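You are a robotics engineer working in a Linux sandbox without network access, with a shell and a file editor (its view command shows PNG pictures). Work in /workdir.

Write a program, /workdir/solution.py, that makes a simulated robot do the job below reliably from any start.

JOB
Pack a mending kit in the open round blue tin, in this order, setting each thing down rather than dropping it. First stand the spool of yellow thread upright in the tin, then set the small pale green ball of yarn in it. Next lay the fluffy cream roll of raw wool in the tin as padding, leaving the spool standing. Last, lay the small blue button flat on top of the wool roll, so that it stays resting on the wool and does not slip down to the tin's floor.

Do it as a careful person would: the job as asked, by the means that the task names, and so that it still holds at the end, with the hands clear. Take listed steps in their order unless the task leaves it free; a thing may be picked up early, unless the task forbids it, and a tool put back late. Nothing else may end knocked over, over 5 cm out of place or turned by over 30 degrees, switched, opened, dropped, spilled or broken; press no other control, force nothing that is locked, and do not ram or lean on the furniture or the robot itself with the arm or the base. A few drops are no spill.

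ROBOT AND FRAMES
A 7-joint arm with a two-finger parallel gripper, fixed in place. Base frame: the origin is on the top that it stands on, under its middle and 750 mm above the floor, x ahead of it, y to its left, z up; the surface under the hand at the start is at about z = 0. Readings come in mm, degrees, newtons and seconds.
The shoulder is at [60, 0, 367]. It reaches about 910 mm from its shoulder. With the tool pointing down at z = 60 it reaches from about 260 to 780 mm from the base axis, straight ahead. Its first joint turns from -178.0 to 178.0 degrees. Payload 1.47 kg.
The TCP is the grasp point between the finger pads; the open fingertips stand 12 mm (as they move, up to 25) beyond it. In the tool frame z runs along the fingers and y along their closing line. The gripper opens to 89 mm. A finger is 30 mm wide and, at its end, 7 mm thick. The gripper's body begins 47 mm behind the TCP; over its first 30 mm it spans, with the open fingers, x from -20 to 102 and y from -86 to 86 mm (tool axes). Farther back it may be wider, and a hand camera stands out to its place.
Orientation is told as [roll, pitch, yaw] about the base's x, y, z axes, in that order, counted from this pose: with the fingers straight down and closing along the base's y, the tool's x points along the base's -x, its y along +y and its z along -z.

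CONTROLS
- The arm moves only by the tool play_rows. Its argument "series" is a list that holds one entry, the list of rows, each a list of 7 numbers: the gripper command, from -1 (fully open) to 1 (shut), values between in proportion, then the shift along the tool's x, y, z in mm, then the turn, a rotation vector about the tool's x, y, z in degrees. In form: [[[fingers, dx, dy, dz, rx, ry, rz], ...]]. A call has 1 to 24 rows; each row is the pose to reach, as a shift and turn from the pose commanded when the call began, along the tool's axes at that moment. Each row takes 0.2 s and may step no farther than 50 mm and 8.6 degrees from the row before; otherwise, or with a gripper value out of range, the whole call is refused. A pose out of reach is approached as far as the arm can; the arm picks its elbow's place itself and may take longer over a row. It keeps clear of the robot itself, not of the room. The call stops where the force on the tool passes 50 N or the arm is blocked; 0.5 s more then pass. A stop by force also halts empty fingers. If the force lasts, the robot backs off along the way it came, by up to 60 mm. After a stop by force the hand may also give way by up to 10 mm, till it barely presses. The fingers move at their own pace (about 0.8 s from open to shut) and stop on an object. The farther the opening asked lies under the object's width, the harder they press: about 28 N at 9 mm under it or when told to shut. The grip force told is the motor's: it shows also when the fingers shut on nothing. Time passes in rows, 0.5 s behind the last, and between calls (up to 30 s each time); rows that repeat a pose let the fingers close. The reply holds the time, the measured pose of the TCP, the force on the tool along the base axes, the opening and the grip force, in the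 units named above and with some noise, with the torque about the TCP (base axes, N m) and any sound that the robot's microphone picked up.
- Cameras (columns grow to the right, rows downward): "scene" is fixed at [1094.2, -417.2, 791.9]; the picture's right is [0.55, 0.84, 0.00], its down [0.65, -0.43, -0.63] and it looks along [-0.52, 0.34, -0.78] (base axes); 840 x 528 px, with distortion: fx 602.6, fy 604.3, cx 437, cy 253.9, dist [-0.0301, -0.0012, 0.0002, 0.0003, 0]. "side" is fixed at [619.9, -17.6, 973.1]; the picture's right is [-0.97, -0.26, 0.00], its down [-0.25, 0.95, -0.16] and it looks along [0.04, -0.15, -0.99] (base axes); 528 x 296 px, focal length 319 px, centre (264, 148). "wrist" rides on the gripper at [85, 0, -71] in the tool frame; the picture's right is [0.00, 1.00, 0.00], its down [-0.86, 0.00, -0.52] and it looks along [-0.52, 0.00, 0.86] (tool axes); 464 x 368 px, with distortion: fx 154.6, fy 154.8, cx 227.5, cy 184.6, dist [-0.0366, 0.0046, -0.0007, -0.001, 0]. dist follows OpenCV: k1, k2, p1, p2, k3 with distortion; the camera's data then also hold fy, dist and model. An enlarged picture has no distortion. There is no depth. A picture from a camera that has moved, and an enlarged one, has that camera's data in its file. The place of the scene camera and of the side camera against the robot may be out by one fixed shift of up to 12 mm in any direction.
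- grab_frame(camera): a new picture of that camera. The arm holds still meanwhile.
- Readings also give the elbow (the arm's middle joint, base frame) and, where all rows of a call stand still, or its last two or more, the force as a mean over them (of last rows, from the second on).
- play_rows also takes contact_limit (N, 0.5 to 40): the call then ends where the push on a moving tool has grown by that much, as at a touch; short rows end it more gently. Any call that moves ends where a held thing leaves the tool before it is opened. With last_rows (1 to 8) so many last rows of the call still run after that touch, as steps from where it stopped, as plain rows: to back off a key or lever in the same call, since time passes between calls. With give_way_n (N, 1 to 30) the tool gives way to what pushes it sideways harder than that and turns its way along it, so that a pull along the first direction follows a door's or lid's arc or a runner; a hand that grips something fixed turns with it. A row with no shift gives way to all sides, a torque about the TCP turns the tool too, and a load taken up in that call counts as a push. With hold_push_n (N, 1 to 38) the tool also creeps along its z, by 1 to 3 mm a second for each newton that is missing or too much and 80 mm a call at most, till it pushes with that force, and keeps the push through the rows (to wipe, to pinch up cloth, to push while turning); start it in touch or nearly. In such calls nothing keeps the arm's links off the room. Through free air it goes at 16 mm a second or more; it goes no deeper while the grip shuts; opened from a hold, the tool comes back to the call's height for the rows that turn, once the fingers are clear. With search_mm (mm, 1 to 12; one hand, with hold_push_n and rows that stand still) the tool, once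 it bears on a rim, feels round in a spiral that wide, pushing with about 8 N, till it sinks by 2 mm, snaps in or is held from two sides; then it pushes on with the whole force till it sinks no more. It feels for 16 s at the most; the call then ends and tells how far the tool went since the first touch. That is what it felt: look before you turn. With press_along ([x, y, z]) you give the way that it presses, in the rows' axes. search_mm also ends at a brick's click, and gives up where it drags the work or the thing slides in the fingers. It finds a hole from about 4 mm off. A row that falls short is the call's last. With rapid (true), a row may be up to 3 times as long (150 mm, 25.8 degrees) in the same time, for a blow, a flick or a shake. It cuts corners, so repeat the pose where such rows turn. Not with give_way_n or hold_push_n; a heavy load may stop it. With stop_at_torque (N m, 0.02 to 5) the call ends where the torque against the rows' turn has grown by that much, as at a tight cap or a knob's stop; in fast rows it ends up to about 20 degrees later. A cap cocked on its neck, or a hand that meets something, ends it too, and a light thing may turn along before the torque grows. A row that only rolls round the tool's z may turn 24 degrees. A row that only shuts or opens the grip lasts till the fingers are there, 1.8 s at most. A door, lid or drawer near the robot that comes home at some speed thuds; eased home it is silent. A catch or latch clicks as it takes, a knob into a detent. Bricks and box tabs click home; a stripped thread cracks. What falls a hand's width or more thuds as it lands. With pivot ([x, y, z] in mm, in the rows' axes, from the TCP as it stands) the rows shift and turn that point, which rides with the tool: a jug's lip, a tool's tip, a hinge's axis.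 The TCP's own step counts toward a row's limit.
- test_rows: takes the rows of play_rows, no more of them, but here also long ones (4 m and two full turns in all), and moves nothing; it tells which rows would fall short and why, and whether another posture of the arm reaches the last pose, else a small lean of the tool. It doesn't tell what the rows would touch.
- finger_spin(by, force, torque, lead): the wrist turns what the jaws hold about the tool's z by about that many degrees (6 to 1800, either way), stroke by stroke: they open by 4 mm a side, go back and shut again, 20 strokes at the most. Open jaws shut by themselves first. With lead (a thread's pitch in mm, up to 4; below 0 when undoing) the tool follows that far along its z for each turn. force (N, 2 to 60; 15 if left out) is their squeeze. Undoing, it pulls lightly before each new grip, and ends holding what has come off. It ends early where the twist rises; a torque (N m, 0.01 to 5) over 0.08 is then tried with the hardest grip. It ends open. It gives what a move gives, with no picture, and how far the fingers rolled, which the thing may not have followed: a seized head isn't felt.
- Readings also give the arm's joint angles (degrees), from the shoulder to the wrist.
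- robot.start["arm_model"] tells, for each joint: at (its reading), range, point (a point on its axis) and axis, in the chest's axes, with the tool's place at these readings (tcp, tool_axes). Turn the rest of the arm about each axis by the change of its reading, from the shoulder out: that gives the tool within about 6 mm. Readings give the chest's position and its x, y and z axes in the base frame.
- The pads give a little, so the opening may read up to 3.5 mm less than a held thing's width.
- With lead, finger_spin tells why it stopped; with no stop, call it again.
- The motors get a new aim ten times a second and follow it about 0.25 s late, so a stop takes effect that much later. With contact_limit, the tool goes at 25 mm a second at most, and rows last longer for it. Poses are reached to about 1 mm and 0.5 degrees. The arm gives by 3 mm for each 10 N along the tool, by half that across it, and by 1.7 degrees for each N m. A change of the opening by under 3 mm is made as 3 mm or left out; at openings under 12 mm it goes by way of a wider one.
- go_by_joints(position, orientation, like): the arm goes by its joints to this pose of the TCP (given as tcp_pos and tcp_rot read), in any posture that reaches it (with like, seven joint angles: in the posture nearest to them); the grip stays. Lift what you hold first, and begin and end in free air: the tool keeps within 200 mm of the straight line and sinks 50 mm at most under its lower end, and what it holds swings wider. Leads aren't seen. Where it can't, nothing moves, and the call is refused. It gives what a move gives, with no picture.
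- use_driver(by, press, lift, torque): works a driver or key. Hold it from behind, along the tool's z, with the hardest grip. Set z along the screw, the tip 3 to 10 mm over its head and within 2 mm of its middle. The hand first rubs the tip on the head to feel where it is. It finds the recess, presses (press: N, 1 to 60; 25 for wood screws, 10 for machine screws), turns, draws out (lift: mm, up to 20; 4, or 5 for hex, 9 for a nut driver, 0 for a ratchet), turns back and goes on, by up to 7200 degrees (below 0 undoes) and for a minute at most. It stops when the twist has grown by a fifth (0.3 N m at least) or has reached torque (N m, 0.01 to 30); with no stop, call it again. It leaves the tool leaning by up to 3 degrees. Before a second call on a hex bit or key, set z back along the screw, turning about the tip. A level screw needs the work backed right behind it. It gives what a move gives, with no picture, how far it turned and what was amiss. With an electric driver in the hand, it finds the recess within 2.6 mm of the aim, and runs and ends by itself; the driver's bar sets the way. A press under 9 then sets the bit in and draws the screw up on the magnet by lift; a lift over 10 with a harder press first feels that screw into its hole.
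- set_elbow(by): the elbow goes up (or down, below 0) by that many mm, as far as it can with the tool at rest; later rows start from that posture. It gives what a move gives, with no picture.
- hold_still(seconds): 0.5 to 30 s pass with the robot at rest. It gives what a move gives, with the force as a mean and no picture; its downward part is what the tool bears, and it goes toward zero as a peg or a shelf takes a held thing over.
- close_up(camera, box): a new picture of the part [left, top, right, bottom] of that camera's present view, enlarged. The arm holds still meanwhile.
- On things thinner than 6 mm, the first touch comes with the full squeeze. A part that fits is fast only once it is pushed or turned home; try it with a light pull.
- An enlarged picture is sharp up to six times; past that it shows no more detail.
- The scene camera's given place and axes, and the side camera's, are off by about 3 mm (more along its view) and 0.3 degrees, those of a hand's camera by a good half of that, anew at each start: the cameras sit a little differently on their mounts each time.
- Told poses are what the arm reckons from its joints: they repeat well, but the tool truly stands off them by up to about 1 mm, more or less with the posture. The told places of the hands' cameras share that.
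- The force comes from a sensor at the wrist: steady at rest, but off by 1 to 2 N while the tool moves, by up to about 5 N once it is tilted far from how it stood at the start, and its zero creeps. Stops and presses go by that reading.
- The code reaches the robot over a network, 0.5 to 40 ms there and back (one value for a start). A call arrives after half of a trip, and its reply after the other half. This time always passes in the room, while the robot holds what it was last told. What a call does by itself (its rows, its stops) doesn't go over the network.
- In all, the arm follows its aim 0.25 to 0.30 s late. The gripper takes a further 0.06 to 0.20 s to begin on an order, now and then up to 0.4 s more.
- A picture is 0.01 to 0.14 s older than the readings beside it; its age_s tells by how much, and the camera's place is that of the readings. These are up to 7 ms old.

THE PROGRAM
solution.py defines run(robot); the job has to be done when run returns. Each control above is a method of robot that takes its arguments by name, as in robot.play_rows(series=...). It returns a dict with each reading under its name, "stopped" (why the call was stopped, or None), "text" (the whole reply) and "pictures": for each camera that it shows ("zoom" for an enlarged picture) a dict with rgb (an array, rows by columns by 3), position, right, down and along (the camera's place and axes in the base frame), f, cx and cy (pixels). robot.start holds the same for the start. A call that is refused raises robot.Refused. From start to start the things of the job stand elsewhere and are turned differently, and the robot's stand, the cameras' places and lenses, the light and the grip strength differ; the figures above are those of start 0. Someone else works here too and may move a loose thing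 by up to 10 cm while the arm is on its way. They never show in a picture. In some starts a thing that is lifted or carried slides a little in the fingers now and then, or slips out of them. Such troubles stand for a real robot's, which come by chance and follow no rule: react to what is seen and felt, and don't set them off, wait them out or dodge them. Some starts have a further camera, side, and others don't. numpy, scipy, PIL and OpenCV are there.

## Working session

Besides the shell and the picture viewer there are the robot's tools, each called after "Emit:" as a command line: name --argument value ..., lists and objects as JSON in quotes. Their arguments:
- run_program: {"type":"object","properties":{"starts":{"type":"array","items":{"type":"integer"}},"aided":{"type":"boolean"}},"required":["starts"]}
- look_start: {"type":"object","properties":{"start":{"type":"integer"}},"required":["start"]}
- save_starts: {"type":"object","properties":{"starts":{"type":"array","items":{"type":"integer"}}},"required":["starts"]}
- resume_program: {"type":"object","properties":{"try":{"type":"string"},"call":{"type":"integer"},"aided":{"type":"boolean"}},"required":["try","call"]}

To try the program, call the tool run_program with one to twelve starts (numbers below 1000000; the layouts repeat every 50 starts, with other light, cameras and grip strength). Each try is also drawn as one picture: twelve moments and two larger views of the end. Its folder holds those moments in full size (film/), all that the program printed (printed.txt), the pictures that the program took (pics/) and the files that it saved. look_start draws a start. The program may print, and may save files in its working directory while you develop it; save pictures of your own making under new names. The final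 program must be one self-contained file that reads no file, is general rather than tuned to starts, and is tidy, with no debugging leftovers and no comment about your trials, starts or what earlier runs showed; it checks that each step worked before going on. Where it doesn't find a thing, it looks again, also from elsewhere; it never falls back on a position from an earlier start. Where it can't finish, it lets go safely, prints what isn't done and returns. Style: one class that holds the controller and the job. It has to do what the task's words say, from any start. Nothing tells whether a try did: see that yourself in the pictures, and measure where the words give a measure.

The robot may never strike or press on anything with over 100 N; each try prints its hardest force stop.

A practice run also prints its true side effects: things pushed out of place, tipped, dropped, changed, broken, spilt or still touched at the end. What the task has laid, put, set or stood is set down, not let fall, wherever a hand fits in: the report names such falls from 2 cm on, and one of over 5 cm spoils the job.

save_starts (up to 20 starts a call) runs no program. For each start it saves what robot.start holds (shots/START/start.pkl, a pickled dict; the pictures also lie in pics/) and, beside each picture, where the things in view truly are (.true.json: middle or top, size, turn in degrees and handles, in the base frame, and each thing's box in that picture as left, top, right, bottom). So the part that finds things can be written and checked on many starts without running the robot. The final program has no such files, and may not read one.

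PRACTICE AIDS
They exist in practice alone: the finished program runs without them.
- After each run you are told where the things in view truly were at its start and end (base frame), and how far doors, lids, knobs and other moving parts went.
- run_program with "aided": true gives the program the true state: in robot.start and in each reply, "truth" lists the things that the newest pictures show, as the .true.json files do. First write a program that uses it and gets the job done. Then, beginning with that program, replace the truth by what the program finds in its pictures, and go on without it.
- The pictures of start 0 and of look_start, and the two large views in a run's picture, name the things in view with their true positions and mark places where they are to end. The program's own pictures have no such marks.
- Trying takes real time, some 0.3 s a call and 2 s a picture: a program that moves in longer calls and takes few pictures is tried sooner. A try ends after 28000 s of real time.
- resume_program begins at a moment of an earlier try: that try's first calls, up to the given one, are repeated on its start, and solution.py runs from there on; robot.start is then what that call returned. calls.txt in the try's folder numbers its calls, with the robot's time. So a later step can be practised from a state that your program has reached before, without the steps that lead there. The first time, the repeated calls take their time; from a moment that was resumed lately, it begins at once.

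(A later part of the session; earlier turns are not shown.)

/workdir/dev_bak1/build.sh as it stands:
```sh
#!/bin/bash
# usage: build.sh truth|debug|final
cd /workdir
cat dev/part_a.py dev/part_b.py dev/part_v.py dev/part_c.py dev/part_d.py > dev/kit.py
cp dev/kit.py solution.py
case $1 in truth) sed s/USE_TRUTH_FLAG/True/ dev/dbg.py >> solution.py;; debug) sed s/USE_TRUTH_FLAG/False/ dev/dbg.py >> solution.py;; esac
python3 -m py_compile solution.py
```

```bash
cd /workdir; cat dev/part_b.py dev/part_v.py dev/dbg.py dev/lg.sh dev/build.sh
```

```text
    # ------------------------------------------------------------------ pictures and stereo

    @staticmethod
    def plane_map(picture, height):
        """The homography from (x, y) at some height to a picture's pixels."""
        lens = np.array([[picture["f"], 0, picture["cx"]], [0, picture.get("fy", picture["f"]), picture["cy"]], [0, 0, 1]])
        camera = lens @ np.array([picture["right"], picture["down"], picture["along"]])
        return np.column_stack([camera[:, :2], camera @ (height * UP - picture["position"])])

    def photo(self, box):
        picture = self.robot.close_up(camera="wrist", box=[int(side) for side in box])["pictures"]["zoom"]
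        return dict(picture, position=picture["position"] - self.lens_error @ [picture["right"], picture["down"]])

    def wide_photo(self):
        """The part of the hand camera's view that the hand leaves free."""
        return self.photo((98, 0, 365, 215))

    def photo_of(self, point, radius):
        """A close-up that shows at least `radius` around a point."""
        camera = self.robot.start["pictures"]["wrist"]
        tcp, axes = self.pose()
        x, y, z = axes.T @ (point - tcp) - LENS
        sine, cosine = np.sin(np.radians(LENS_TILT)), np.cos(np.radians(LENS_TILT))
        scale = camera["f"] / (z * cosine - x * sine)
        size = np.array(camera["rgb"].shape[1::-1])
        half = np.minimum(max(radius * scale, 31) * size / size[1], size / 2)
        middle = np.clip([camera["cx"] + y * scale, camera["cy"] - (x * cosine + z * sine) * scale], half, size - half)
        return self.photo(np.r_[middle - half, middle + half])

    def look_down(self, lens, yaw):
        """Bring the hand camera to a place, looking straight down, or as near to it as the arm reaches."""
        axes = self.tilted(yaw, LENS_TILT)
        point = lens - axes @ LENS
        while self.spare_reach(point, axes) < 15:
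            point = point + 10 * self.unit(self.outward(point)) * (1 if self.apart(point, SHOULDER) < 550 else -1)
        self.rise()
        self.unwind()
        if not any(self.move(point, axes, rest=3) for _ in range(2)):
            raise RuntimeError("the arm was stopped on its way to a viewpoint")

    def heights(self, first, second, top):
        """The height of each pixel of the first picture, from a second one taken a step aside."""
        rows, columns = first["rgb"].shape[:2]
        warp = self.plane_map(second, 0) @ np.linalg.inv(self.plane_map(first, 0))
        other = cv2.warpPerspective(second["rgb"], warp, (columns, rows), flags=cv2.INTER_CUBIC | cv2.WARP_INVERSE_MAP)
        base = np.array([first["right"], first["down"]]) @ (second["position"] - first["position"])
        quarters = round(self.heading(base) / 90)
        depth, scale = first["position"][2], first["f"] * np.linalg.norm(base)
        span = int((scale / (depth - top) - scale / depth + 6) / 16 + 1) * 16
        pair = [cv2.copyMakeBorder(np.uint8(255 * (np.rot90(rgb, quarters) / 255) ** 0.6), 0, 0, span, 8, cv2.BORDER_CONSTANT)
                for rgb in (first["rgb"], other)]
        matcher = cv2.StereoSGBM_create(-6, span, 3, P1=108, P2=864, disp12MaxDiff=1, preFilterCap=31, uniquenessRatio=8,
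                                        speckleWindowSize=60, speckleRange=1, mode=cv2.STEREO_SGBM_MODE_HH)
        shift = np.rot90(matcher.compute(*pair)[:, span:-8], -quarters) / 16.0
        return np.where(shift >= -6, depth - scale / (shift + scale / depth), np.nan)

    def cloud(self, pictures, top, cell):
        """Points above the table on which two stereo pairs agree, one to a cell."""
        first = pictures[0]
        one, other = (self.heights(first, picture, top) for picture in pictures[1:])
        height = (one + other) / 2
        solid = np.uint8((np.abs(one - other) < 10) & (np.minimum(one, other) > 5))
        speck = max(4, round(4.2 * first["f"] / first["position"][2]))
        rows, columns = np.nonzero(cv2.morphologyEx(solid, cv2.MORPH_OPEN, np.ones((speck, speck))))
        rays = (np.outer(columns - first["cx"], first["right"]) + np.outer(rows - first["cy"], first["down"])
                + first["f"] * first["along"])
        points = first["position"] + rays * ((height[rows, columns] - first["position"][2]) / rays[:, 2])[:, None]
        below = np.minimum(points[:, 2] / 3, 11)[:, None] * UP
        points = np.vstack([points, points - below, points - 2 * below])
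        _, index, counts = np.unique(points // [cell, cell, 2 * cell], axis=0, return_inverse=True, return_counts=True)
        return (np.column_stack([np.bincount(index.ravel(), values) for values in points.T]) / counts[:, None])[counts > 4]

    def map_clutter(self, name, thing, wide, close):
        """Measure what stands around a thing from two more views, a step to the side and a step ahead."""
        point, axes = self.pose()
        wides, closes = [wide], [close]
        for aside in (close["right"], close["down"]):
            self.move(point + 32 * aside * LEVEL, axes, rest=3)
            wides.append(self.wide_photo())
            closes.append(self.photo_of(thing["at"], 85))
        far, near = self.cloud(wides, 235, 6), self.cloud(closes, 100, 3)
        far_off, near_off = (np.hypot(*(points - thing["at"])[:, :2].T) for points in (far, near))
        points = np.vstack([far[((far_off > 60) | (far[:, 2] > 60)) & (far_off < 330)], near[(near_off <= 62) & (near[:, 2] <= 62)]])
        length, width, height = SIZE[name]
        if thing["lying"]:
            length, height = height, length
        along, across = (np.abs((points - thing["at"]) @ self.unit(thing["yaw"] + turn)) for turn in (0, 90))
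        own = np.hypot(np.maximum(along - (length - width) / 2, 0), across) < width / 2 + (10 if name == "wool" else 6)
        self.clutter = points[~own | (points[:, 2] > height + 25)]

    # ------------------------------------------------------------------ finding things in a picture

    def from_above(self, picture, layers, middle, half, step=1.0):
        """A picture's layers on a level grid around a point (x to the right, y down), and what of it is in view."""
        grid = np.array([[step, 0, middle[0] - half], [0, step, middle[1] - half], [0, 0, 1]])
        warp, size = self.plane_map(picture, middle[2]) @ grid, (2 * round(half / step) + 1,) * 2
        fineness = step * picture["f"] / np.linalg.norm(middle - picture["position"])
        flags = cv2.INTER_LINEAR | cv2.WARP_INVERSE_MAP
        smooth = cv2.GaussianBlur(layers, (0, 0), max(0.4 * fineness, 0.3))
        in_view = cv2.warpPerspective(np.ones(layers.shape[:2], np.float32), warp, size, flags=flags) > 0.99
        rows, columns = np.ogrid[:size[0], :size[1]]
        in_view &= warp[2, 0] * columns + warp[2, 1] * rows + warp[2, 2] > 0
        return cv2.warpPerspective(smooth, warp, size, flags=flags, borderMode=cv2.BORDER_REPLICATE), in_view

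    @staticmethod
    def offsets(length, width, yaw, margin):
        """For the pixels round a bar with round ends, the step from its middle line, as complex numbers."""
        span = np.arange(-int(length / 2 + margin), int(length / 2 + margin) + 1)
        pixels, along = span + 1j * span[:, None], np.exp(1j * np.radians(yaw))
        return pixels - along * np.clip((pixels / along).real, (width - length) / 2, (length - width) / 2)

    def mean_in(self, layer, length, width, yaw=0.0):
        """The mean of a layer in a disc or a bar about each pixel."""
        inside = np.abs(self.offsets(length, width, yaw, 0)) <= width / 2
        return cv2.filter2D(layer, -1, inside / inside.sum())

    @staticmethod
    def slopes(layer, blur):
        layer = cv2.GaussianBlur(layer, (0, 0), blur)
        return (cv2.Sobel(layer, -1, 1, 0) + 1j * cv2.Sobel(layer, -1, 0, 1)) / 8

    def outline_fit(self, slopes, faint, length, width, yaw=0.0, give=1.0, power=1):
        """The share of an outline about each pixel along which a layer falls off outward.

        With power 2 the slopes are squared ones, and an edge counts whichever way it falls.
        """
        offsets = self.offsets(length, width, yaw, 3 * give)
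        weights = np.exp(-((np.abs(offsets) - width / 2) / give) ** 2 / 2)
        kernel = weights / weights.sum() * np.exp(1j * power * np.angle(-offsets))
        field = slopes / (np.abs(slopes) + faint ** power)
        return sum(cv2.filter2D(np.float32(part(field)), -1, part(kernel), borderType=cv2.BORDER_CONSTANT)
                   for part in (np.real, np.imag))

    @staticmethod
    def summit(before, middle, after):
        """Where the parabola through three values is highest, in steps from the middle one."""
        return np.clip((after - before) / (2 * (2 * middle - before - after) + 1e-9), -0.5, 0.5)

    def peaks(self, scores, count, spacing):
        """The best few peaks of a map, as their pixel and their place (x, y) from its middle."""
        scores = scores.copy()
        for _ in range(count):
            row, column = np.add(np.unravel_index(scores[1:-1, 1:-1].argmax(), np.subtract(scores.shape, 2)), 1)
            around = scores[row - 1:row + 2, column - 1:column + 2]
            place = np.array([column + self.summit(*around[1]), row + self.summit(*around[:, 1]), 0])
            yield (row, column), place - len(scores) // 2 * LEVEL
            cv2.circle(scores, (int(column), int(row)), spacing, -1, -1)

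    def spot_tin(self, picture, near, reach, least=0.6):
        """Where a picture shows at least some share of a rim of the tin's size, or None."""
        step = 2.0 if reach > 200 else 1.0
        logs, in_view = self.from_above(picture, np.log(np.float32(picture["rgb"]) + 10), near * LEVEL + TIN_HEIGHT * UP,
                                        reach + 110, step)
        slopes = (self.slopes(logs, 0.8) ** 2).sum(axis=2) * in_view
        fit = self.outline_fit(slopes, 0.05, 2 * TIN_RADIUS / step, 2 * TIN_RADIUS / step, give=0.8, power=2)
        pixel, place = next(self.peaks(fit, 1, 0))
        return near * LEVEL + step * place if fit[pixel] > least else None

    def layers(self, picture, middle, half):
        """The logarithms of red, green and blue, and the roughness, on a level grid of a millimetre."""
        logs = np.log(np.float32(picture["rgb"]) + 10)
        green = cv2.GaussianBlur(logs[..., 1], (0, 0), 0.7)
        rough = np.abs(green - cv2.GaussianBlur(green, (0, 0), 2))
        layers, in_view = self.from_above(picture, np.dstack([logs, rough]), middle, half)
        return (*np.moveaxis(layers, 2, 0).copy(), in_view)

    @staticmethod
    def ramp(value, poor, good):
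        return np.clip((value - poor) / (good - poor), 0, 1)

    def hole(self, layer):
        """How much darker the middle of a spool-sized disc is than the rest of it."""
        return self.mean_in(layer, 20, 20) - self.mean_in(layer, 4, 4)

    def match_spool(self, red, green, blue, rough):
        """A disc with a hole in its middle."""
        disc = self.outline_fit(self.slopes(green, 0.7) ** 2 + self.slopes(blue, 0.7) ** 2, 0.04, 28, 28, give=0.7, power=2)
        return [disc * self.ramp(self.hole(blue), -0.1, 0.15)]

    def match_ball(self, red, green, blue, rough):
        """A pale disc that is greener than anything around it, and drawn out where it is seen from the side."""
        greenness = 2 * green - 1.25 * red - 0.75 * blue
        ring = np.uint8(np.abs(np.abs(self.offsets(0, 0, 0, 31)) - 30) < 1)
        apart = self.mean_in(greenness, 26, 26) - cv2.dilate(self.mean_in(greenness, 10, 10), ring)
        pale = self.mean_in(self.ramp(np.abs(green - blue) + 2 * np.abs(red - green), 1.0, 0.7), 36, 36)
        slopes, weight = self.slopes(4 * green - 3 * red, 1.3), self.ramp(pale, 0.6, 0.94) * self.ramp(apart, -0.08, 0.05)
        return [self.outline_fit(slopes, 0.04, length, 41, yaw, give=1.2) * weight
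                for length, yaw in ((41, 0), (47, 0), (47, 45), (47, 90), (47, 135))]

    def match_wool(self, red, green, blue, rough):
        """A pale bar that is rougher and less red than what lies around it, at each of eighteen turns."""
        fibres = cv2.medianBlur(np.uint8(255 * self.ramp(np.log(rough + 0.01), -4.6, -2.3)), 15) / np.float32(255)
        slopes = self.slopes(np.minimum(green - red, -0.25) + fibres, 1.5)
        pale = self.ramp(self.mean_in(red - blue, 30, 30), 1.2, 0.65)
        return [self.outline_fit(slopes, 0.02, 100, 51, yaw, give=2) * pale for yaw in range(0, 180, 10)]

    def match_button(self, red, green, blue, rough):
        """A blue disc."""
        outline = self.outline_fit(self.slopes(blue - red, 0.8), 0.08, 22, 22, give=0.8)
        return [outline * self.ramp(self.mean_in(blue - red, 20, 20), -0.3, 0.2)]

    def has_yellow_thread(self, picture, foot):
        """Whether a picture shows yellow on a standing spool's side."""
        front = foot + 11 * self.unit(self.heading(picture["position"] - foot))
        pixels = [self.plane_map(picture, front[2] + z) @ [*front[:2], 1] for z in range(6, 23, 4)]
        colours = [cv2.getRectSubPix(picture["rgb"], (1, 1), pixel[:2] / pixel[2])[0, 0] for pixel in pixels]
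        red, green, blue = np.log(np.float32(colours) + 30).T
        return np.count_nonzero(np.minimum(red, green) - blue - 1.5 * np.abs(red - green - 0.15) > 0.5) > 1

    def sightings(self, name, picture, near, reach):
        """The few places within reach of a point at which a picture may show a thing, the likeliest first."""
        middle = near + OUTLINE_HEIGHT[name] * UP
        *layers, in_view = self.layers(picture, middle, reach + 55)
        fits = np.array(getattr(self, "match_" + name)(*layers))
        scores = fits.max(axis=0) * in_view * (np.abs(self.offsets(0, 0, 0, reach + 55)) <= reach)
        found = []
        for pixel, place in self.peaks(scores, 4, 25):
            if scores[pixel] > 0.75 * LIKENESS[name]:
                inside, sight = self.in_tin(near + place), picture["position"] - middle - place
                at = near + place + sight / sight[2] * ((max(near[2], TIN_FLOOR) if inside else 0) - near[2])
                turns = fits[(slice(None), *pixel)]
                best = turns.argmax()
                yaw = 180 / len(turns) * (best + self.summit(*turns.take(best + np.arange(-1, 2), mode="wrap")))
                sure = inside or scores[pixel] > LIKENESS[name] and (name != "spool" or self.has_yellow_thread(picture, at))
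                found.append(dict(at=at, yaw=yaw, lying=False, score=scores[pixel], sure=sure))
        return sorted(found, key=lambda thing: not thing["sure"])[:3]

    def spot(self, name, picture, near, reach):
        return next(iter(self.sightings(name, picture, near, reach)), None)


import pickle, time
NAMES={'spool':'thread spool','ball':'small green yarn ball','wool':'roll of raw wool','button':'button','tin':'bobbin tin'}
class Debug(MendingKit):
    def __init__(s,robot):
        super().__init__(robot); s.pics=[]; s.joints=[]; s.true={}; s.log=[]; s.calls=[]; s.learn(robot.start); s.stage=''
    def learn(s,o):
        for k,n in NAMES.items():
            c=[t for t in o.get('truth',[]) if t['name']==n]
            if k=='spool' and k in s.true:
                if not hasattr(s,'others'): pass
                tin=s.tin0; a=np.radians(tin['yaw']); R=np.array([[np.cos(a),np.sin(a)],[-np.sin(a),np.cos(a)]])
                c=[t for t in c if min(np.hypot(*(R@(np.array(t['centre'][:2])-tin['centre'][:2])-q)) for q in ((170,5),(170,105)))>3 or t['centre'][2]>24]
            if c and k in s.true and not (s.held and s.held['name']==k) and np.linalg.norm(np.subtract(c[0]['centre'],s.true[k]['centre']))>3: s.say('MOVED',k,s.true[k]['centre'],c[0]['centre'],c[0].get('tilt'),'tcp',s.state['tcp_pos'])
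            if c: s.true[k]=c[0]
        if not hasattr(s,'tin0') and 'tin' in s.true: s.tin0=s.true['tin']
    def say(s,*a):
        s.log.append(' '.join(str(np.round(x,1) if isinstance(x,(np.ndarray,float)) else x) for x in (s.state['time_s'],)+a))
    def play(s,path,**k):
        ok=super().play(path,**k); s.learn(s.state)
        import sys; f=sys._getframe(1); st=[]
        while f and len(st)<4: st.append(f.f_code.co_name); f=f.f_back
        s.joints.append('%.1f %s %s %s'%(s.state['time_s'],np.round(s.state['joint angles']).astype(int).tolist(),np.round(s.state['tcp_pos']).astype(int).tolist(),'/'.join(st[1:])))
        if s.held and s.held['name'] in s.true and any(t['name']==NAMES[s.held['name']] for t in s.state.get('truth',[])):
            t=s.true[s.held['name']]; p,a=s.pose(); rel=a.T@(t['centre']-p); t=dict(t,tilt=(t.get('tilt') or 0) if s.way else 0)
            if getattr(s,'rel',None) is not None and (np.linalg.norm(rel-s.rel[0])>2.5 or abs((t.get('tilt') or 0)-s.rel[1])>3): s.say('SLIDE',s.held['name'],s.rel[0],'->',rel,'tilt',s.rel[1],t.get('tilt'),'gap',s.state['finger_gap'],'tcp',p)
            s.rel=(rel,t.get('tilt') or 0)
        if not s.held: s.rel=None
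        if s.state['stopped']:
            if not(k.get('contact_limit')==2.0 and 'changed by' in s.state['stopped']): s.say('STOP',s.state['tcp_pos'],s.state['force'],s.state['stopped'][:60])
        elif 'out of reach' in s.state['text']: s.say('SHORT',[l for l in s.state['text'].split('\n') if 'out of reach' in l][0][-110:])
        return ok
    def photo(s,box):
        o=s.robot.close_up(camera='wrist',box=[int(b) for b in box]); s.learn(o); p=o['pictures']['zoom']; p=dict(p,position=p['position']-s.lens_error@[p['right'],p['down']])
        import sys; f=sys._getframe(1); st=[]
        while f and len(st)<4: st.append(f.f_code.co_name); f=f.f_back
        p.update(truth=dict(s.true),stage=st,tcp=s.pose(),gap=s.state['finger_gap'],idx=len(s.pics),held=s.held and s.held['name'],item=s.stage,time=s.state['time_s']); s.pics.append(p); return p
    def as_thing(s,name):
        t=s.true.get(name)
        if not t: return None
        c=np.array(t['centre'],float); lying=name=='spool' and t['tilt']>45
        z=c[2]-(14 if lying else SIZE[name][2]/2); z=0 if z<2 else 4 if z<8 else z
        return dict(at=c*LEVEL+z*UP,yaw=t.get('yaw',0),lying=lying)
    def sightings(s,name,picture,near,reach):
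        t=s.as_thing(name); t0=time.process_time(); f=super().sightings(name,picture,near,reach); r=f[0] if f else None
        s.say('  spot',name,'pic',picture.get('idx'),reach,*([r['at'],round(r['yaw']),'lying'*r['lying'],'%.2f'%r.get('score',0),'sure'*bool(r['sure']),'n',len(f)] if r else ['NONE']),*(['err',(r['at']-t['at'])[:2]] if r and t else ['true',t['at']] if t else []),'cpu',time.process_time()-t0)
        return f
    def spot_tin(s,picture,near,reach,**k):
        t=s.true.get('tin'); t=None if not t else np.array(t['centre'])*LEVEL
        r=super().spot_tin(picture,near,reach,**k)
        s.say('  tin pic',picture.get('idx'),reach,'NONE' if r is None else r,'err',None if r is None or t is None else (r-t)[:2])
        return r
    def true_up_camera(s):
        super().true_up_camera(); s.say('  lens error',s.lens_error)
    def find(s,name):
        s.stage=name; return super().find(name)
    def best_way(s,options,clouds,**k):
        t=time.process_time(); w=super().best_way(options,clouds,**k)
        if w:
            y,l=s.yaw_and_lean(w['axes'])
            s.say('way',s.stage,'yaw-out %.0f lean %.0f gap %.0f cost %.1f total %.1f least %.1f spare %.0f'%(s.wrapped(y-s.outward(w['point'])),np.linalg.norm(l),w['gap'],w['cost'],w['total'],w['least'],s.spare_reach(w['point'],w['axes'])),w['point'],'lift %.0f back %.0f'%(w['corners'][1][2]-w['point'][2],np.linalg.norm(w['corners'][2]-w['corners'][1])),'cpu %.1f'%(time.process_time()-t),[len(c) for c in clouds])
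        else: s.say('NO WAY')
        return w
    def pick(s,name,thing):
        r=super().pick(name,thing); s.say('PICK',name,r,'gap',s.state['finger_gap'],s.brief(name)); return r
    def brief(s,name):
        t=s.true.get(name); return (t['centre'],t.get('yaw'),t.get('tilt')) if t else ''
    def put(s,name):
        super().put(name); r=name in s.packed; s.say('PUT',s.stage,r,s.packed.get(s.stage,{}).get('at'),s.brief(s.stage)); return r
    def touch_down(s,point,*a,**k):
        r=super().touch_down(point,*a,**k); s.say('touch',None if r is None else r-point[2]); return r
    def inspect(s):
        r=super().inspect(); s.say('INSPECT',list(s.packed)); return r
def run(robot):
    d=Debug(robot)
    try: d.run()
    finally:
        open('joints.txt','w').write('\n'.join(d.joints)+'\n'); open('log.txt','w').write('\n'.join(d.log)+'\n'); pickle.dump(dict(pics=d.pics,calls=d.calls,start=robot.start),open('rec.pkl','wb'))
#!/bin/bash
# compact logs: lg.sh run starts...
r=$1; shift
for s in "$@"; do echo "== $s"; grep -v -E "INSPECT|PUT .* True|PICK .* True|touch -?[01]\.|  spot|  tin" /workdir/runs/${r}_start$s/log.txt | sed -E 's/  +/ /g; s/yaw-out/y/; s/ lift.*cpu/ cpu/; s/ \[[0-9]+, [0-9]+\]$//; s/\.0([],])/\1/g; s/stopped in row [0-9]+: //' | cut -c1-170 | awk '{k=$0; sub(/^[0-9.]+ /,"",k); if($2=="way" && $13+0<3 && $15+0>8) next; print}' | head -${N:-16}; done
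#!/bin/bash
# usage: build.sh debug|final
cd /workdir
cat dev/part_a.py dev/part_b.py dev/part_v.py dev/part_c.py dev/part_d.py > dev/kit.py
cp dev/kit.py solution.py
case $1 in debug) cat dev/dbg.py >> solution.py;; esac
[ -n "$2" ] && cat dev/$2 >> solution.py
python3 -m py_compile solution.py
```

```bash
cd /workdir; ls runs/021_start29; cat runs/021_start29/log.txt | cut -c1-260; echo; cat runs/021_start30/log.txt | cut -c1-260
```

```text
calls.txt
film
film.png
joints.txt
log.txt
pics
printed.txt
rec.pkl
solution.py
0.0   tin pic None 450 [464.9 438.9   0. ] err [-5.1  8.9]
0.0   tin pic None 450 [470.6 425.2   0. ] err [ 0.6 -4.8]
7.2   tin pic 0 260 [470.5 432.    0. ] err [0.5 2. ]
11.9   tin pic 1 20 [470.4 429.5   0. ] err [ 0.4 -0.5]
20.8   tin pic 2 20 [471.4 430.7   0. ] err [1.4 0.7]
20.8   lens error [-0.7  0.2]
20.8   spot spool pic 0 400 [667.6 486.3   0. ] 0  0.96 sure n 3 err [-0.4  1.3] cpu 1.5
27.5   spot spool pic 3 130 [668.5 485.5   0. ] 0  0.97 sure n 3 err [0.5 0.5] cpu 0.1
27.5   spot spool pic 4 15 [668.5 485.1   0. ] 0  0.97 sure n 1 err [0.5 0.1] cpu 0.0
30.8 way spool yaw-out -8 lean 18 gap 44 cost 0.7 total 1.1 least 7.4 spare 11 [665.5 483.3  44.1] lift 40 back 0 cpu 1.2 [5049, 1155]
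37.6   spot spool pic 9 10 [668.4 485.    0. ] 0  0.95  n 1 err [0.4 0. ] cpu 0.0
45.5 PICK spool True gap 27.3 ([668.0, 484.0, 33.0], 40.0, 0)
45.5 way spool yaw-out 85 lean 18 gap 38 cost 0.5 total 0.5 least 9.2 spare 127 [428.  464.1  48.1] lift 40 back 0 cpu 1.1 [5049, 1155]
55.2   tin pic 10 110 [468.1 431.2   0. ] err [-1.9  1.2]
63.9 touch 0.2
67.1 PUT spool True [425.5 466.6   4. ] ([426.0, 467.0, 26.0], 146.0, 0)
75.9   tin pic 11 130 [471.5 430.8   0. ] err [1.5 0.8]
75.9   spot spool pic 12 90 [426.6 466.8   4. ] 0  0.94 sure n 1 err [ 0.6 -0.2] cpu 0.1
75.9 INSPECT ['spool']
75.9   spot ball pic 0 400 [324.2 652.1   0. ] 115  0.61 sure n 1 err [2.2 3.1] cpu 3.4
82.3   spot ball pic 13 130 [323.3 652.7   0. ] 2  0.76 sure n 1 err [1.3 3.7] cpu 0.6
82.3   spot ball pic 14 15 [323.6 652.2   0. ] 2  0.78 sure n 1 err [1.6 3.2] cpu 0.1
86.2 way ball yaw-out 64 lean 0 gap 45 cost 2.1 total 7.8 least 3.1 spare 14 [323.5 652.2  27.9] lift 40 back 0 cpu 3.9 [8113, 59]
102.5   spot ball pic 19 10 [320.6 652.8   0. ] -1  0.77 sure n 1 err [-1.4  3.8] cpu 0.1
110.4 PICK ball True gap 23.4 ([324.0, 651.0, 24.0], None, None)
110.4 way ball yaw-out 79 lean 0 gap 47 cost 2.2 total 2.2 least 11.8 spare 129 [491.6 398.3  31.9] lift 40 back 0 cpu 1.5 [8113, 59]
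119.1   tin pic 20 110 [470.1 431.1   0. ] err [0.1 1.1]
127.6 touch 0.8
131.0 PUT ball True [491.6 398.3   4. ] ([492.0, 397.0, 18.0], None, None)
139.4   tin pic 21 130 [471.1 430.9   0. ] err [1.1 0.9]
139.4   spot spool pic 22 90 [426.4 466.8   4. ] 0  0.94 sure n 1 err [ 0.4 -0.2] cpu 0.1
139.4   spot ball pic 22 90 [494.  397.9   4. ] 2  0.72 sure n 1 err [2.  0.9] cpu 0.4
139.4 INSPECT ['spool', 'ball']
139.4   spot wool pic 0 400 [711.4 268.1   0. ] 131  0.69 sure n 3 err [ 4.4 -3.9] cpu 4.8
147.5   spot wool pic 23 130 [710.8 270.6   0. ] 129  0.66 sure n 1 err [ 3.8 -1.4] cpu 1.1
147.5   spot wool pic 24 15 [709.8 271.4   0. ] 130  0.70 sure n 1 err [ 2.8 -0.6] cpu 0.5
152.2 way wool yaw-out -73 lean 0 gap 59 cost 0.4 total 0.4 least 20.0 spare 13 [709.8 271.4  26. ] lift 40 back 0 cpu 0.7 [3049, 965]
162.0   spot wool pic 29 10 [706.2 272.7   0. ] 131  0.69 sure n 1 err [-0.8  0.7] cpu 0.4
170.2 PICK wool True gap 38.5 ([708.0, 273.0, 22.0], 130.0, 3)
170.2 way wool yaw-out 0 lean 0 gap 49 cost 2.5 total 3.1 least 7.0 spare 84 [496.9 457.4  30. ] lift 40 back 0 cpu 12.6 [3049, 965]
190.2   tin pic 30 110 [471.9 431.6   0. ] err [1.9 1.6]
198.6 touch 0.4
202.0 PUT wool True [496.9 457.4   4. ] ([495.0, 455.0, 15.0], -134.0, 0)
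208.6   tin pic 31 130 [471.7 431.2   0. ] err [1.7 1.2]
208.6   spot spool pic 32 90 [426.5 466.9   4. ] 0  0.94 sure n 1 err [ 0.5 -0.1] cpu 0.1
208.6   spot ball pic 32 90 [494.3 398.1   4. ] 2  0.73 sure n 1 err [2.3 1.1] cpu 0.5
208.6   spot wool pic 32 90 [500.2 459.5   4. ] 46  0.68 sure n 2 err [5.2 4.5] cpu 0.8
208.6 INSPECT ['spool', 'ball', 'wool']
208.6   spot button pic 0 400 [637.5 377.4   0. ] 0  0.82 sure n 1 err [-0.5  1.4] cpu 0.9
213.1   spot button pic 33 130 [638.5 376.3   0. ] 0  0.83 sure n 1 err [0.5 0.3] cpu 0.1
213.1   spot button pic 34 15 [638.5 375.8   0. ] 0  0.87 sure n 1 err [ 0.5 -0.2] cpu 0.0
216.3 way button yaw-out -0 lean 0 gap 34 cost 0.0 total 0.0 least 12.4 spare 27 [638.5 375.8  25. ] lift 40 back 0 cpu 0.6 [4322, 930]
223.1 STOP [650.5, 397.9, 104.9] [-1.2, -0.1, 1.3] stopped in row 13: the arm was blocked (hand on something ou
223.1 PICK button False gap 33.9 ([638.0, 376.0, 2.0], -131.0, 0)
227.7   spot button pic 39 130 [638.4 376.5   0. ] 0  0.83 sure n 1 err [0.4 0.5] cpu 0.2
227.7   spot button pic 40 15 [638.4 376.    0. ] 0  0.87 sure n 1 err [ 0.4 -0. ] cpu 0.0
231.0 way button yaw-out -0 lean 0 gap 34 cost 0.0 total 0.0 least 12.9 spare 27 [638.4 376.   25. ] lift 40 back 0 cpu 0.6 [4180, 815]
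243.0 touch -0.6
246.9 PICK button True gap 22.0 ([639.0, 376.0, 13.0], -130.0, 1)
246.9 way button yaw-out 0 lean 0 gap 32 cost 0.0 total 0.0 least 18.3 spare 83 [500.2 459.5  50. ] lift 40 back 0 cpu 0.2 [3634, 815]
253.3   tin pic 45 110 [471.8 431.9   0. ] err [1.8 1.9]
262.4 touch -0.2
265.8 PUT button True [500.2 459.5  25. ] ([502.0, 459.0, 27.0], -117.0, 0)
272.0   tin pic 46 130 [471.1 431.2   0. ] err [1.1 1.2]
272.0   spot spool pic 47 90 [426.2 466.8   4. ] 0  0.93 sure n 1 err [ 0.2 -0.2] cpu 0.2
272.0   spot ball pic 47 90 [493.9 398.    4. ] 2  0.72 sure n 1 err [1.9 1. ] cpu 0.5
272.0   spot wool pic 47 90 [499.9 459.2   4. ] 47  0.69 sure n 2 err [4.9 4.2] cpu 1.0
272.0   spot button pic 47 90 [501.7 459.4  25. ] 0  0.78 sure n 1 err [-0.3  0.4] cpu 0.1
272.0 INSPECT ['spool', 'ball', 'wool', 'button']

0.0   tin pic None 450 [460.4 420.7   0. ] err [-9.6 -9.3]
0.0   tin pic None 450 [471.7 429.3   0. ] err [ 1.7 -0.7]
7.0   tin pic 0 260 [470.9 430.3   0. ] err [0.9 0.3]
11.8   tin pic 1 20 [469.5 431.8   0. ] err [-0.5  1.8]
20.6   tin pic 2 20 [470.3 430.1   0. ] err [0.3 0.1]
20.6   lens error [ 0.2 -0.9]
20.6   spot spool pic 0 400 [704.2 458.3   0. ] 0  0.92 sure n 3 err [-1.8  1.3] cpu 0.9
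26.5   spot spool pic 3 130 [704.6 456.9   0. ] 0  0.95 sure n 3 err [-1.4 -0.1] cpu 0.1
26.5   spot spool pic 4 15 [704.5 456.5   0. ] 0  0.96 sure n 1 err [-1.5 -0.5] cpu 0.0
29.6 way spool yaw-out -160 lean 42 gap 44 cost 9.6 total 10.4 least 8.7 spare 54 [697.3 446.2  44.5] lift 40 back 37 cpu 3.0 [3815, 1555]
41.8   spot spool pic 9 10 [701.7 456.3   0. ] 0  0.91 sure n 1 err [-4.3 -0.7] cpu 0.0
46.6 MOVED spool [706.0, 457.0, 22.0] [777.0, 483.0, 22.0] 0 tcp [668.4, 466.0, 95.1]
56.4 PICK spool False gap 0.0 ([777.0, 483.0, 22.0], 160.0, 0)
69.5   spot spool pic 10 130 [774.6 482.7   0. ] 0  0.89 sure n 3 err [-2.4 -0.3] cpu 0.1
69.5   spot spool pic 11 15 [774.4 482.3   0. ] 0  0.90 sure n 1 err [-2.6 -0.7] cpu 0.0
71.4   spot spool pic 12 130 [775.4 485.1   0. ] 0  0.68  n 1 err [-1.6  2.1] cpu 0.1
71.4   spot spool pic 13 15 [775.2 483.8   0. ] 0  0.66  n 1 err [-1.8  0.8] cpu 0.0
73.4   spot spool pic 14 130 [775.1 482.8   0. ] 0  0.93  n 1 err [-1.9 -0.2] cpu 0.2
73.4   spot spool pic 15 15 [774.9 482.4   0. ] 0  0.94  n 1 err [-2.1 -0.6] cpu 0.0
75.5   spot spool pic 16 130 NONE true [777. 483.   0.] cpu 0.1
77.6   spot spool pic 17 130 [758.6 472.5   0. ] 0  0.66  n 1 err [-18.4 -10.5] cpu 0.1
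77.6   spot spool pic 18 15 NONE true [777. 483.   0.] cpu 0.0
79.2   spot spool pic 19 130 [774.3 483.    0. ] 0  0.87 sure n 3 err [-2.7 -0. ] cpu 0.1
79.2   spot spool pic 20 15 [774.3 482.7   0. ] 0  0.91 sure n 1 err [-2.7 -0.3] cpu 0.0
82.3 way spool yaw-out -8 lean 48 gap 44 cost 7.8 total 88.8 least -4.2 spare 2 [757.5 474.5  45.7] lift 14 back 120 cpu 1.1 [3501, 1527]
82.3 PICK spool False gap 43.7 ([777.0, 483.0, 22.0], 160.0, 0)
85.8   spot spool pic 25 130 [775.5 484.7   0. ] 0  0.67  n 1 err [-1.5  1.7] cpu 0.1
85.8   spot spool pic 26 15 [775.1 483.7   0. ] 0  0.64  n 1 err [-1.9  0.7] cpu 0.0
87.7   spot spool pic 27 130 [774.9 482.9   0. ] 0  0.94  n 1 err [-2.1 -0.1] cpu 0.1
87.7   spot spool pic 28 15 [774.8 482.5   0. ] 0  0.94  n 1 err [-2.2 -0.5] cpu 0.0
89.9   spot spool pic 29 130 NONE true [777. 483.   0.] cpu 0.1
92.0   spot spool pic 30 130 NONE true [777. 483.   0.] cpu 0.1
92.0   spot spool pic 0 400 [704.2 458.3   0. ] 0  0.92 sure n 3 err [-72.8 -24.7] cpu 1.2
94.7   spot spool pic 31 130 [638.7 435.1   0. ] 0  0.97  n 3 err [-138.3  -47.9] cpu 0.2
94.7   spot spool pic 32 15 [639.  434.8   0. ] 0  0.94  n 1 err [-138.   -48.2] cpu 0.0
94.7   spot spool pic 33 15 [638.1 534.9   0. ] 0  0.97  n 1 err [-138.9   51.9] cpu 0.0
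94.7   spot spool pic 34 15 [773.6 482.6   0. ] 0  0.83  n 1 err [-3.4 -0.4] cpu 0.0
96.7   spot spool pic 35 130 [638.2 434.8   0. ] 0  0.97  n 3 err [-138.8  -48.2] cpu 0.1
96.7   spot spool pic 36 15 [638.8 434.2   0. ] 0  0.97  n 1 err [-138.2  -48.8] cpu 0.0
96.7   spot spool pic 37 15 [638.1 534.9   0. ] 0  0.94  n 1 err [-138.9   51.9] cpu 0.0
96.7   spot spool pic 38 15 [774.1 482.4   0. ] 0  0.93 sure n 1 err [-2.9 -0.6] cpu 0.0
98.8   spot spool pic 39 130 [775.5 485.3   0. ] 0  0.70  n 1 err [-1.5  2.3] cpu 0.1
98.8   spot spool pic 40 15 [775.1 483.8   0. ] 0  0.65  n 1 err [-1.9  0.8] cpu 0.0
100.8   spot spool pic 41 130 [775.1 482.8   0. ] 0  0.94  n 1 err [-1.9 -0.2] cpu 0.1
100.8   spot spool pic 42 15 [774.8 482.4   0. ] 0  0.94  n 1 err [-2.2 -0.6] cpu 0.0
102.9   spot spool pic 43 130 NONE true [777. 483.   0.] cpu 0.1
105.0   spot spool pic 44 130 NONE true [777. 483.   0.] cpu 0.1
106.5   spot spool pic 45 130 [773.7 482.9   0. ] 0  0.85 sure n 3 err [-3.3 -0.1] cpu 0.1
106.5   spot spool pic 46 15 [773.6 482.4   0. ] 0  0.88 sure n 1 err [-3.4 -0.6] cpu 0.0
109.6 way spool yaw-out -8 lean 48 gap 44 cost 7.8 total 83.9 least -4.4 spare 3 [756.8 474.2  45.7] lift 14 back 120 cpu 1.4 [3736, 1496]
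109.6 PICK spool False gap 43.7 ([777.0, 483.0, 22.0], 160.0, 0)
113.6   spot spool pic 51 130 [775.2 485.3   0. ] 0  0.69  n 1 err [-1.8  2.3] cpu 0.1
113.6   spot spool pic 52 15 [775.3 483.8   0. ] 0  0.65  n 1 err [-1.7  0.8] cpu 0.0
115.3   spot spool pic 53 130 [775.  482.7   0. ] 0  0.93  n 1 err [-2.  -0.3] cpu 0.1
115.3   spot spool pic 54 15 [774.9 482.2   0. ] 0  0.94  n 1 err [-2.1 -0.8] cpu 0.0
117.5   spot spool pic 55 130 NONE true [777. 483.   0.] cpu 0.1
119.6   spot spool pic 56 130 NONE true [777. 483.   0.] cpu 0.1
119.6   spot spool pic 0 400 [704.2 458.3   0. ] 0  0.92 sure n 3 err [-72.8 -24.7] cpu 1.5
122.6   spot spool pic 57 130 [774. 483.   0.] 0  0.87 sure n 3 err [-3. -0.] cpu 0.2
122.6   spot spool pic 58 15 [773.9 482.7   0. ] 0  0.88 sure n 1 err [-3.1 -0.3] cpu 0.0
124.4   spot spool pic 59 130 [775.1 484.7   0. ] 0  0.70  n 1 err [-1.9  1.7] cpu 0.1
124.4   spot spool pic 60 15 [775.  483.3   0. ] 0  0.66  n 1 err [-2.   0.3] cpu 0.0
126.3   spot spool pic 61 130 [775.1 482.8   0. ] 0  0.94  n 1 err [-1.9 -0.2] cpu 0.1
126.3   spot spool pic 62 15 [775.  482.4   0. ] 0  0.94  n 1 err [-2.  -0.6] cpu 0.0
128.5   spot spool pic 63 130 NONE true [777. 483.   0.] cpu 0.1
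130.6   spot spool pic 64 130 NONE true [777. 483.   0.] cpu 0.1
132.1   spot spool pic 65 130 [773.8 482.9   0. ] 0  0.86 sure n 3 err [-3.2 -0.1] cpu 0.1
132.1   spot spool pic 66 15 [773.7 482.7   0. ] 0  0.88 sure n 1 err [-3.3 -0.3] cpu 0.0
135.3 way spool yaw-out -8 lean 48 gap 44 cost 7.8 total 90.6 least -5.6 spare 3 [757.  474.5  45.7] lift 14 back 70 cpu 1.4 [3994, 1493]
135.3 PICK spool False gap 43.7 ([777.0, 483.0, 22.0], 160.0, 0)
139.4   spot spool pic 71 130 [775.4 484.9   0. ] 0  0.74  n 1 err [-1.6  1.9] cpu 0.2
139.4   spot spool pic 72 15 [775.2 483.6   0. ] 0  0.69  n 1 err [-1.8  0.6] cpu 0.0
141.4   spot spool pic 73 130 [775.  482.6   0. ] 0  0.94  n 1 err [-2.  -0.4] cpu 0.2
141.4   spot spool pic 74 15 [774.9 482.3   0. ] 0  0.94  n 1 err [-2.1 -0.7] cpu 0.0
143.6   spot spool pic 75 130 NONE true [777. 483.   0.] cpu 0.1
145.7   spot spool pic 76 130 NONE true [777. 483.   0.] cpu 0.1
145.7   spot spool pic 0 400 [704.2 458.3   0. ] 0  0.92 sure n 3 err [-72.8 -24.7] cpu 1.0
148.1   spot spool pic 77 130 [773.5 483.1   0. ] 0  0.86 sure n 3 err [-3.5  0.1] cpu 0.2
148.1   spot spool pic 78 15 [773.4 482.7   0. ] 0  0.87 sure n 1 err [-3.6 -0.3] cpu 0.0
149.9   spot spool pic 79 130 [775.5 485.1   0. ] 0  0.69  n 1 err [-1.5  2.1] cpu 0.1
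149.9   spot spool pic 80 15 [775.2 483.7   0. ] 0  0.64  n 1 err [-1.8  0.7] cpu 0.0
151.9   spot spool pic 81 130 [775. 483.   0.] 0  0.93  n 1 err [-2.  0.] cpu 0.1
151.9   spot spool pic 82 15 [774.8 482.6   0. ] 0  0.94  n 1 err [-2.2 -0.4] cpu 0.0
154.0   spot spool pic 83 130 NONE true [777. 483.   0.] cpu 0.1
156.1   spot spool pic 84 130 NONE true [777. 483.   0.] cpu 0.1
157.6   spot spool pic 85 130 [638.  535.3   0. ] 0  0.96  n 3 err [-139.    52.3] cpu 0.1
157.6   spot spool pic 86 15 [638. 535.   0.] 0  0.97  n 1 err [-139.   52.] cpu 0.0
157.6   spot spool pic 87 15 [638.8 434.9   0. ] 0  0.95  n 1 err [-138.2  -48.1] cpu 0.0
157.6   spot spool pic 88 15 [773.6 482.6   0. ] 0  0.87 sure n 1 err [-3.4 -0.4] cpu 0.0
160.8 way spool yaw-out -8 lean 48 gap 44 cost 7.8 total 77.3 least -2.9 spare 3 [756.8 474.4  45.7] lift 14 back 120 cpu 1.2 [3666, 1450]
170.8 STOP [750.1, 471.3, 67.3] [-1.1, 0.5, 0.4] stopped in row 12: the force on the tool changed by as much 
170.8 PICK spool False gap 43.7 ([777.0, 483.0, 22.0], 160.0, 0)
176.3   spot spool pic 93 130 [775.5 484.7   0. ] 0  0.80  n 1 err [-1.5  1.7] cpu 0.1
176.3   spot spool pic 94 15 [775.2 483.7   0. ] 0  0.74  n 1 err [-1.8  0.7] cpu 0.0
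178.2   spot spool pic 95 130 [775.  482.6   0. ] 0  0.93  n 1 err [-2.  -0.4] cpu 0.1
178.2   spot spool pic 96 15 [774.8 482.2   0. ] 0  0.94  n 1 err [-2.2 -0.8] cpu 0.0
180.3   spot spool pic 97 130 NONE true [777. 483.   0.] cpu 0.1
182.4   spot spool pic 98 130 NONE true [777. 483.   0.] cpu 0.1
182.4   spot spool pic 0 400 [704.2 458.3   0. ] 0  0.92 sure n 3 err [-72.8 -24.7] cpu 1.1
185.0   spot spool pic 99 130 [773.9 483.    0. ] 0  0.88 sure n 3 err [-3.1  0. ] cpu 0.1
185.0   spot spool pic 100 15 [773.7 482.7   0. ] 0  0.87 sure n 1 err [-3.3 -0.3] cpu 0.0
186.8   spot spool pic 101 130 [775.4 484.5   0. ] 0  0.84  n 1 err [-1.6  1.5] cpu 0.1
186.8   spot spool pic 102 15 [775.2 484.    0. ] 0  0.82  n 1 err [-1.8  1. ] cpu 0.0
188.7   spot spool pic 103 130 [775.1 482.6   0. ] 0  0.94  n 1 err [-1.9 -0.4] cpu 0.1
188.7   spot spool pic 104 15 [775.1 482.1   0. ] 0  0.94  n 1 err [-1.9 -0.9] cpu 0.0
190.8   spot spool pic 105 130 NONE true [777. 483.   0.] cpu 0.1
192.9   spot spool pic 106 130 NONE true [777. 483.   0.] cpu 0.1
194.4   spot spool pic 107 130 [773.9 483.    0. ] 0  0.87 sure n 3 err [-3.1 -0. ] cpu 0.1
194.4   spot spool pic 108 15 [773.8 482.5   0. ] 0  0.88 sure n 1 err [-3.2 -0.5] cpu 0.0
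197.5 way spool yaw-out -8 lean 48 gap 44 cost 11.8 total 81.3 least -3.7 spare 3 [757.1 474.3  45.7] lift 14 back 120 cpu 1.5 [3752, 1488]
208.3 STOP [754.6, 472.9, 62.8] [-0.3, -0.3, 0.3] stopped in row 14: the force on the tool changed by as much 
208.3 PICK spool False gap 43.7 ([777.0, 483.0, 22.0], 160.0, 0)
213.9   spot spool pic 113 130 [774.9 484.2   0. ] 0  0.86  n 1 err [-2.1  1.2] cpu 0.1
213.9   spot spool pic 114 15 [774.8 483.8   0. ] 0  0.82  n 1 err [-2.2  0.8] cpu 0.0
215.9   spot spool pic 115 130 [775.3 482.7   0. ] 0  0.93  n 1 err [-1.7 -0.3] cpu 0.2
215.9   spot spool pic 116 15 [775.2 482.3   0. ] 0  0.94  n 1 err [-1.8 -0.7] cpu 0.0
218.0   spot spool pic 117 130 NONE true [777. 483.   0.] cpu 0.1
220.1   spot spool pic 118 130 NONE true [777. 483.   0.] cpu 0.1
220.1   spot spool pic 0 400 [704.2 458.3   0. ] 0  0.92 sure n 3 err [-72.8 -24.7] cpu 0.8
222.4   spot spool pic 119 130 [773.8 482.6   0. ] 0  0.86 sure n 3 err [-3.2 -0.4] cpu 0.1
222.4   spot spool pic 120 15 [773.7 482.2   0. ] 0  0.89 sure n 1 err [-3.3 -0.8] cpu 0.0
224.2   spot spool pic 121 130 [775.4 484.8   0. ] 0  0.81  n 1 err [-1.6  1.8] cpu 0.1
224.2   spot spool pic 122 15 [775.3 484.    0. ] 0  0.77  n 1 err [-1.7  1. ] cpu 0.0
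226.1   spot spool pic 123 130 [775.1 482.7   0. ] 0  0.92  n 1 err [-1.9 -0.3] cpu 0.2
226.1   spot spool pic 124 15 [775.1 482.2   0. ] 0  0.94  n 1 err [-1.9 -0.8] cpu 0.0
228.3   spot spool pic 125 130 NONE true [777. 483.   0.] cpu 0.1
230.4   spot spool pic 126 130 [758.4 472.    0. ] 0  0.64  n 1 err [-18.6 -11. ] cpu 0.1
230.4   spot spool pic 127 15 NONE true [777. 483.   0.] cpu 0.0
231.9   spot spool pic 128 130 [774.1 483.    0. ] 0  0.88 sure n 3 err [-2.9 -0. ] cpu 0.1
231.9   spot spool pic 129 15 [773.9 482.5   0. ] 0  0.88 sure n 1 err [-3.1 -0.5] cpu 0.0
235.1 way spool yaw-out -8 lean 48 gap 38 cost 17.3 total 95.8 least -6.2 spare 2 [757.2 474.3  45.7] lift 14 back 70 cpu 1.6 [3601, 1548]
235.1 PICK spool False gap 43.7 ([777.0, 483.0, 22.0], 160.0, 0)
```

```bash
cd /workdir; awk '$1>205 && $1<235' runs/021_start29/joints.txt; echo; grep -n -i "blocked" -r runs/021_start29/calls.txt | cut -c1-400; tail -5 runs/021_start29/calls.txt | cut -c1-300; grep -n -E " 2(1[0-9]|2[0-5])\.[0-9]" runs/021_start29/calls.txt | cut -c1-300
```

```text
206.2 [44, 36, 4, 80, -2, 64, 1] [497, 458, 251] move/follow/rise
208.6 [45, -13, 2, 160, 7, 2, -6] [358, 310, 246] move/<genexpr>/look_down
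213.1 [35, 7, -2, 137, -1, 4, 1] [515, 297, 246] move/<genexpr>/look_down
214.7 [27, 7, 4, 137, 9, 4, -11] [532, 271, 245] move/map_clutter/study
216.3 [33, 2, 0, 144, -2, 3, 1] [488, 279, 246] move/map_clutter/study
219.4 [34, 52, -2, 53, 1, 75, -1] [638, 376, 250] move/approach/pick
223.1 [34, 58, -1, 69, 0, 44, -2] [650, 398, 105] move/follow/approach
225.4 [33, 56, -1, 46, 1, 80, 0] [641, 376, 250] move/follow/rise
227.7 [33, 7, 1, 137, 2, 5, -2] [516, 296, 246] move/<genexpr>/look_down
229.3 [26, 7, 5, 136, 11, 5, -13] [534, 270, 246] move/map_clutter/study
231.0 [30, 2, 3, 144, 2, 3, -2] [489, 278, 246] move/map_clutter/study
233.9 [32, 52, 2, 53, -2, 76, 1] [638, 377, 251] move/approach/pick

147 267.4 s play_rows
148 269.6 s play_rows
149 272.0 s play_rows
150 272.0 s close_up
151 272.2 s close_up
108:108 213.1 s play_rows
109:109 213.1 s close_up
110:110 213.2 s close_up
111:111 214.7 s play_rows
112:112 214.7 s close_up
113:113 214.8 s close_up
114:114 216.3 s play_rows
115:115 216.4 s close_up
116:116 216.4 s close_up
117:117 219.4 s play_rows
118:118 223.1 s play_rows
119:119 225.4 s play_rows
```

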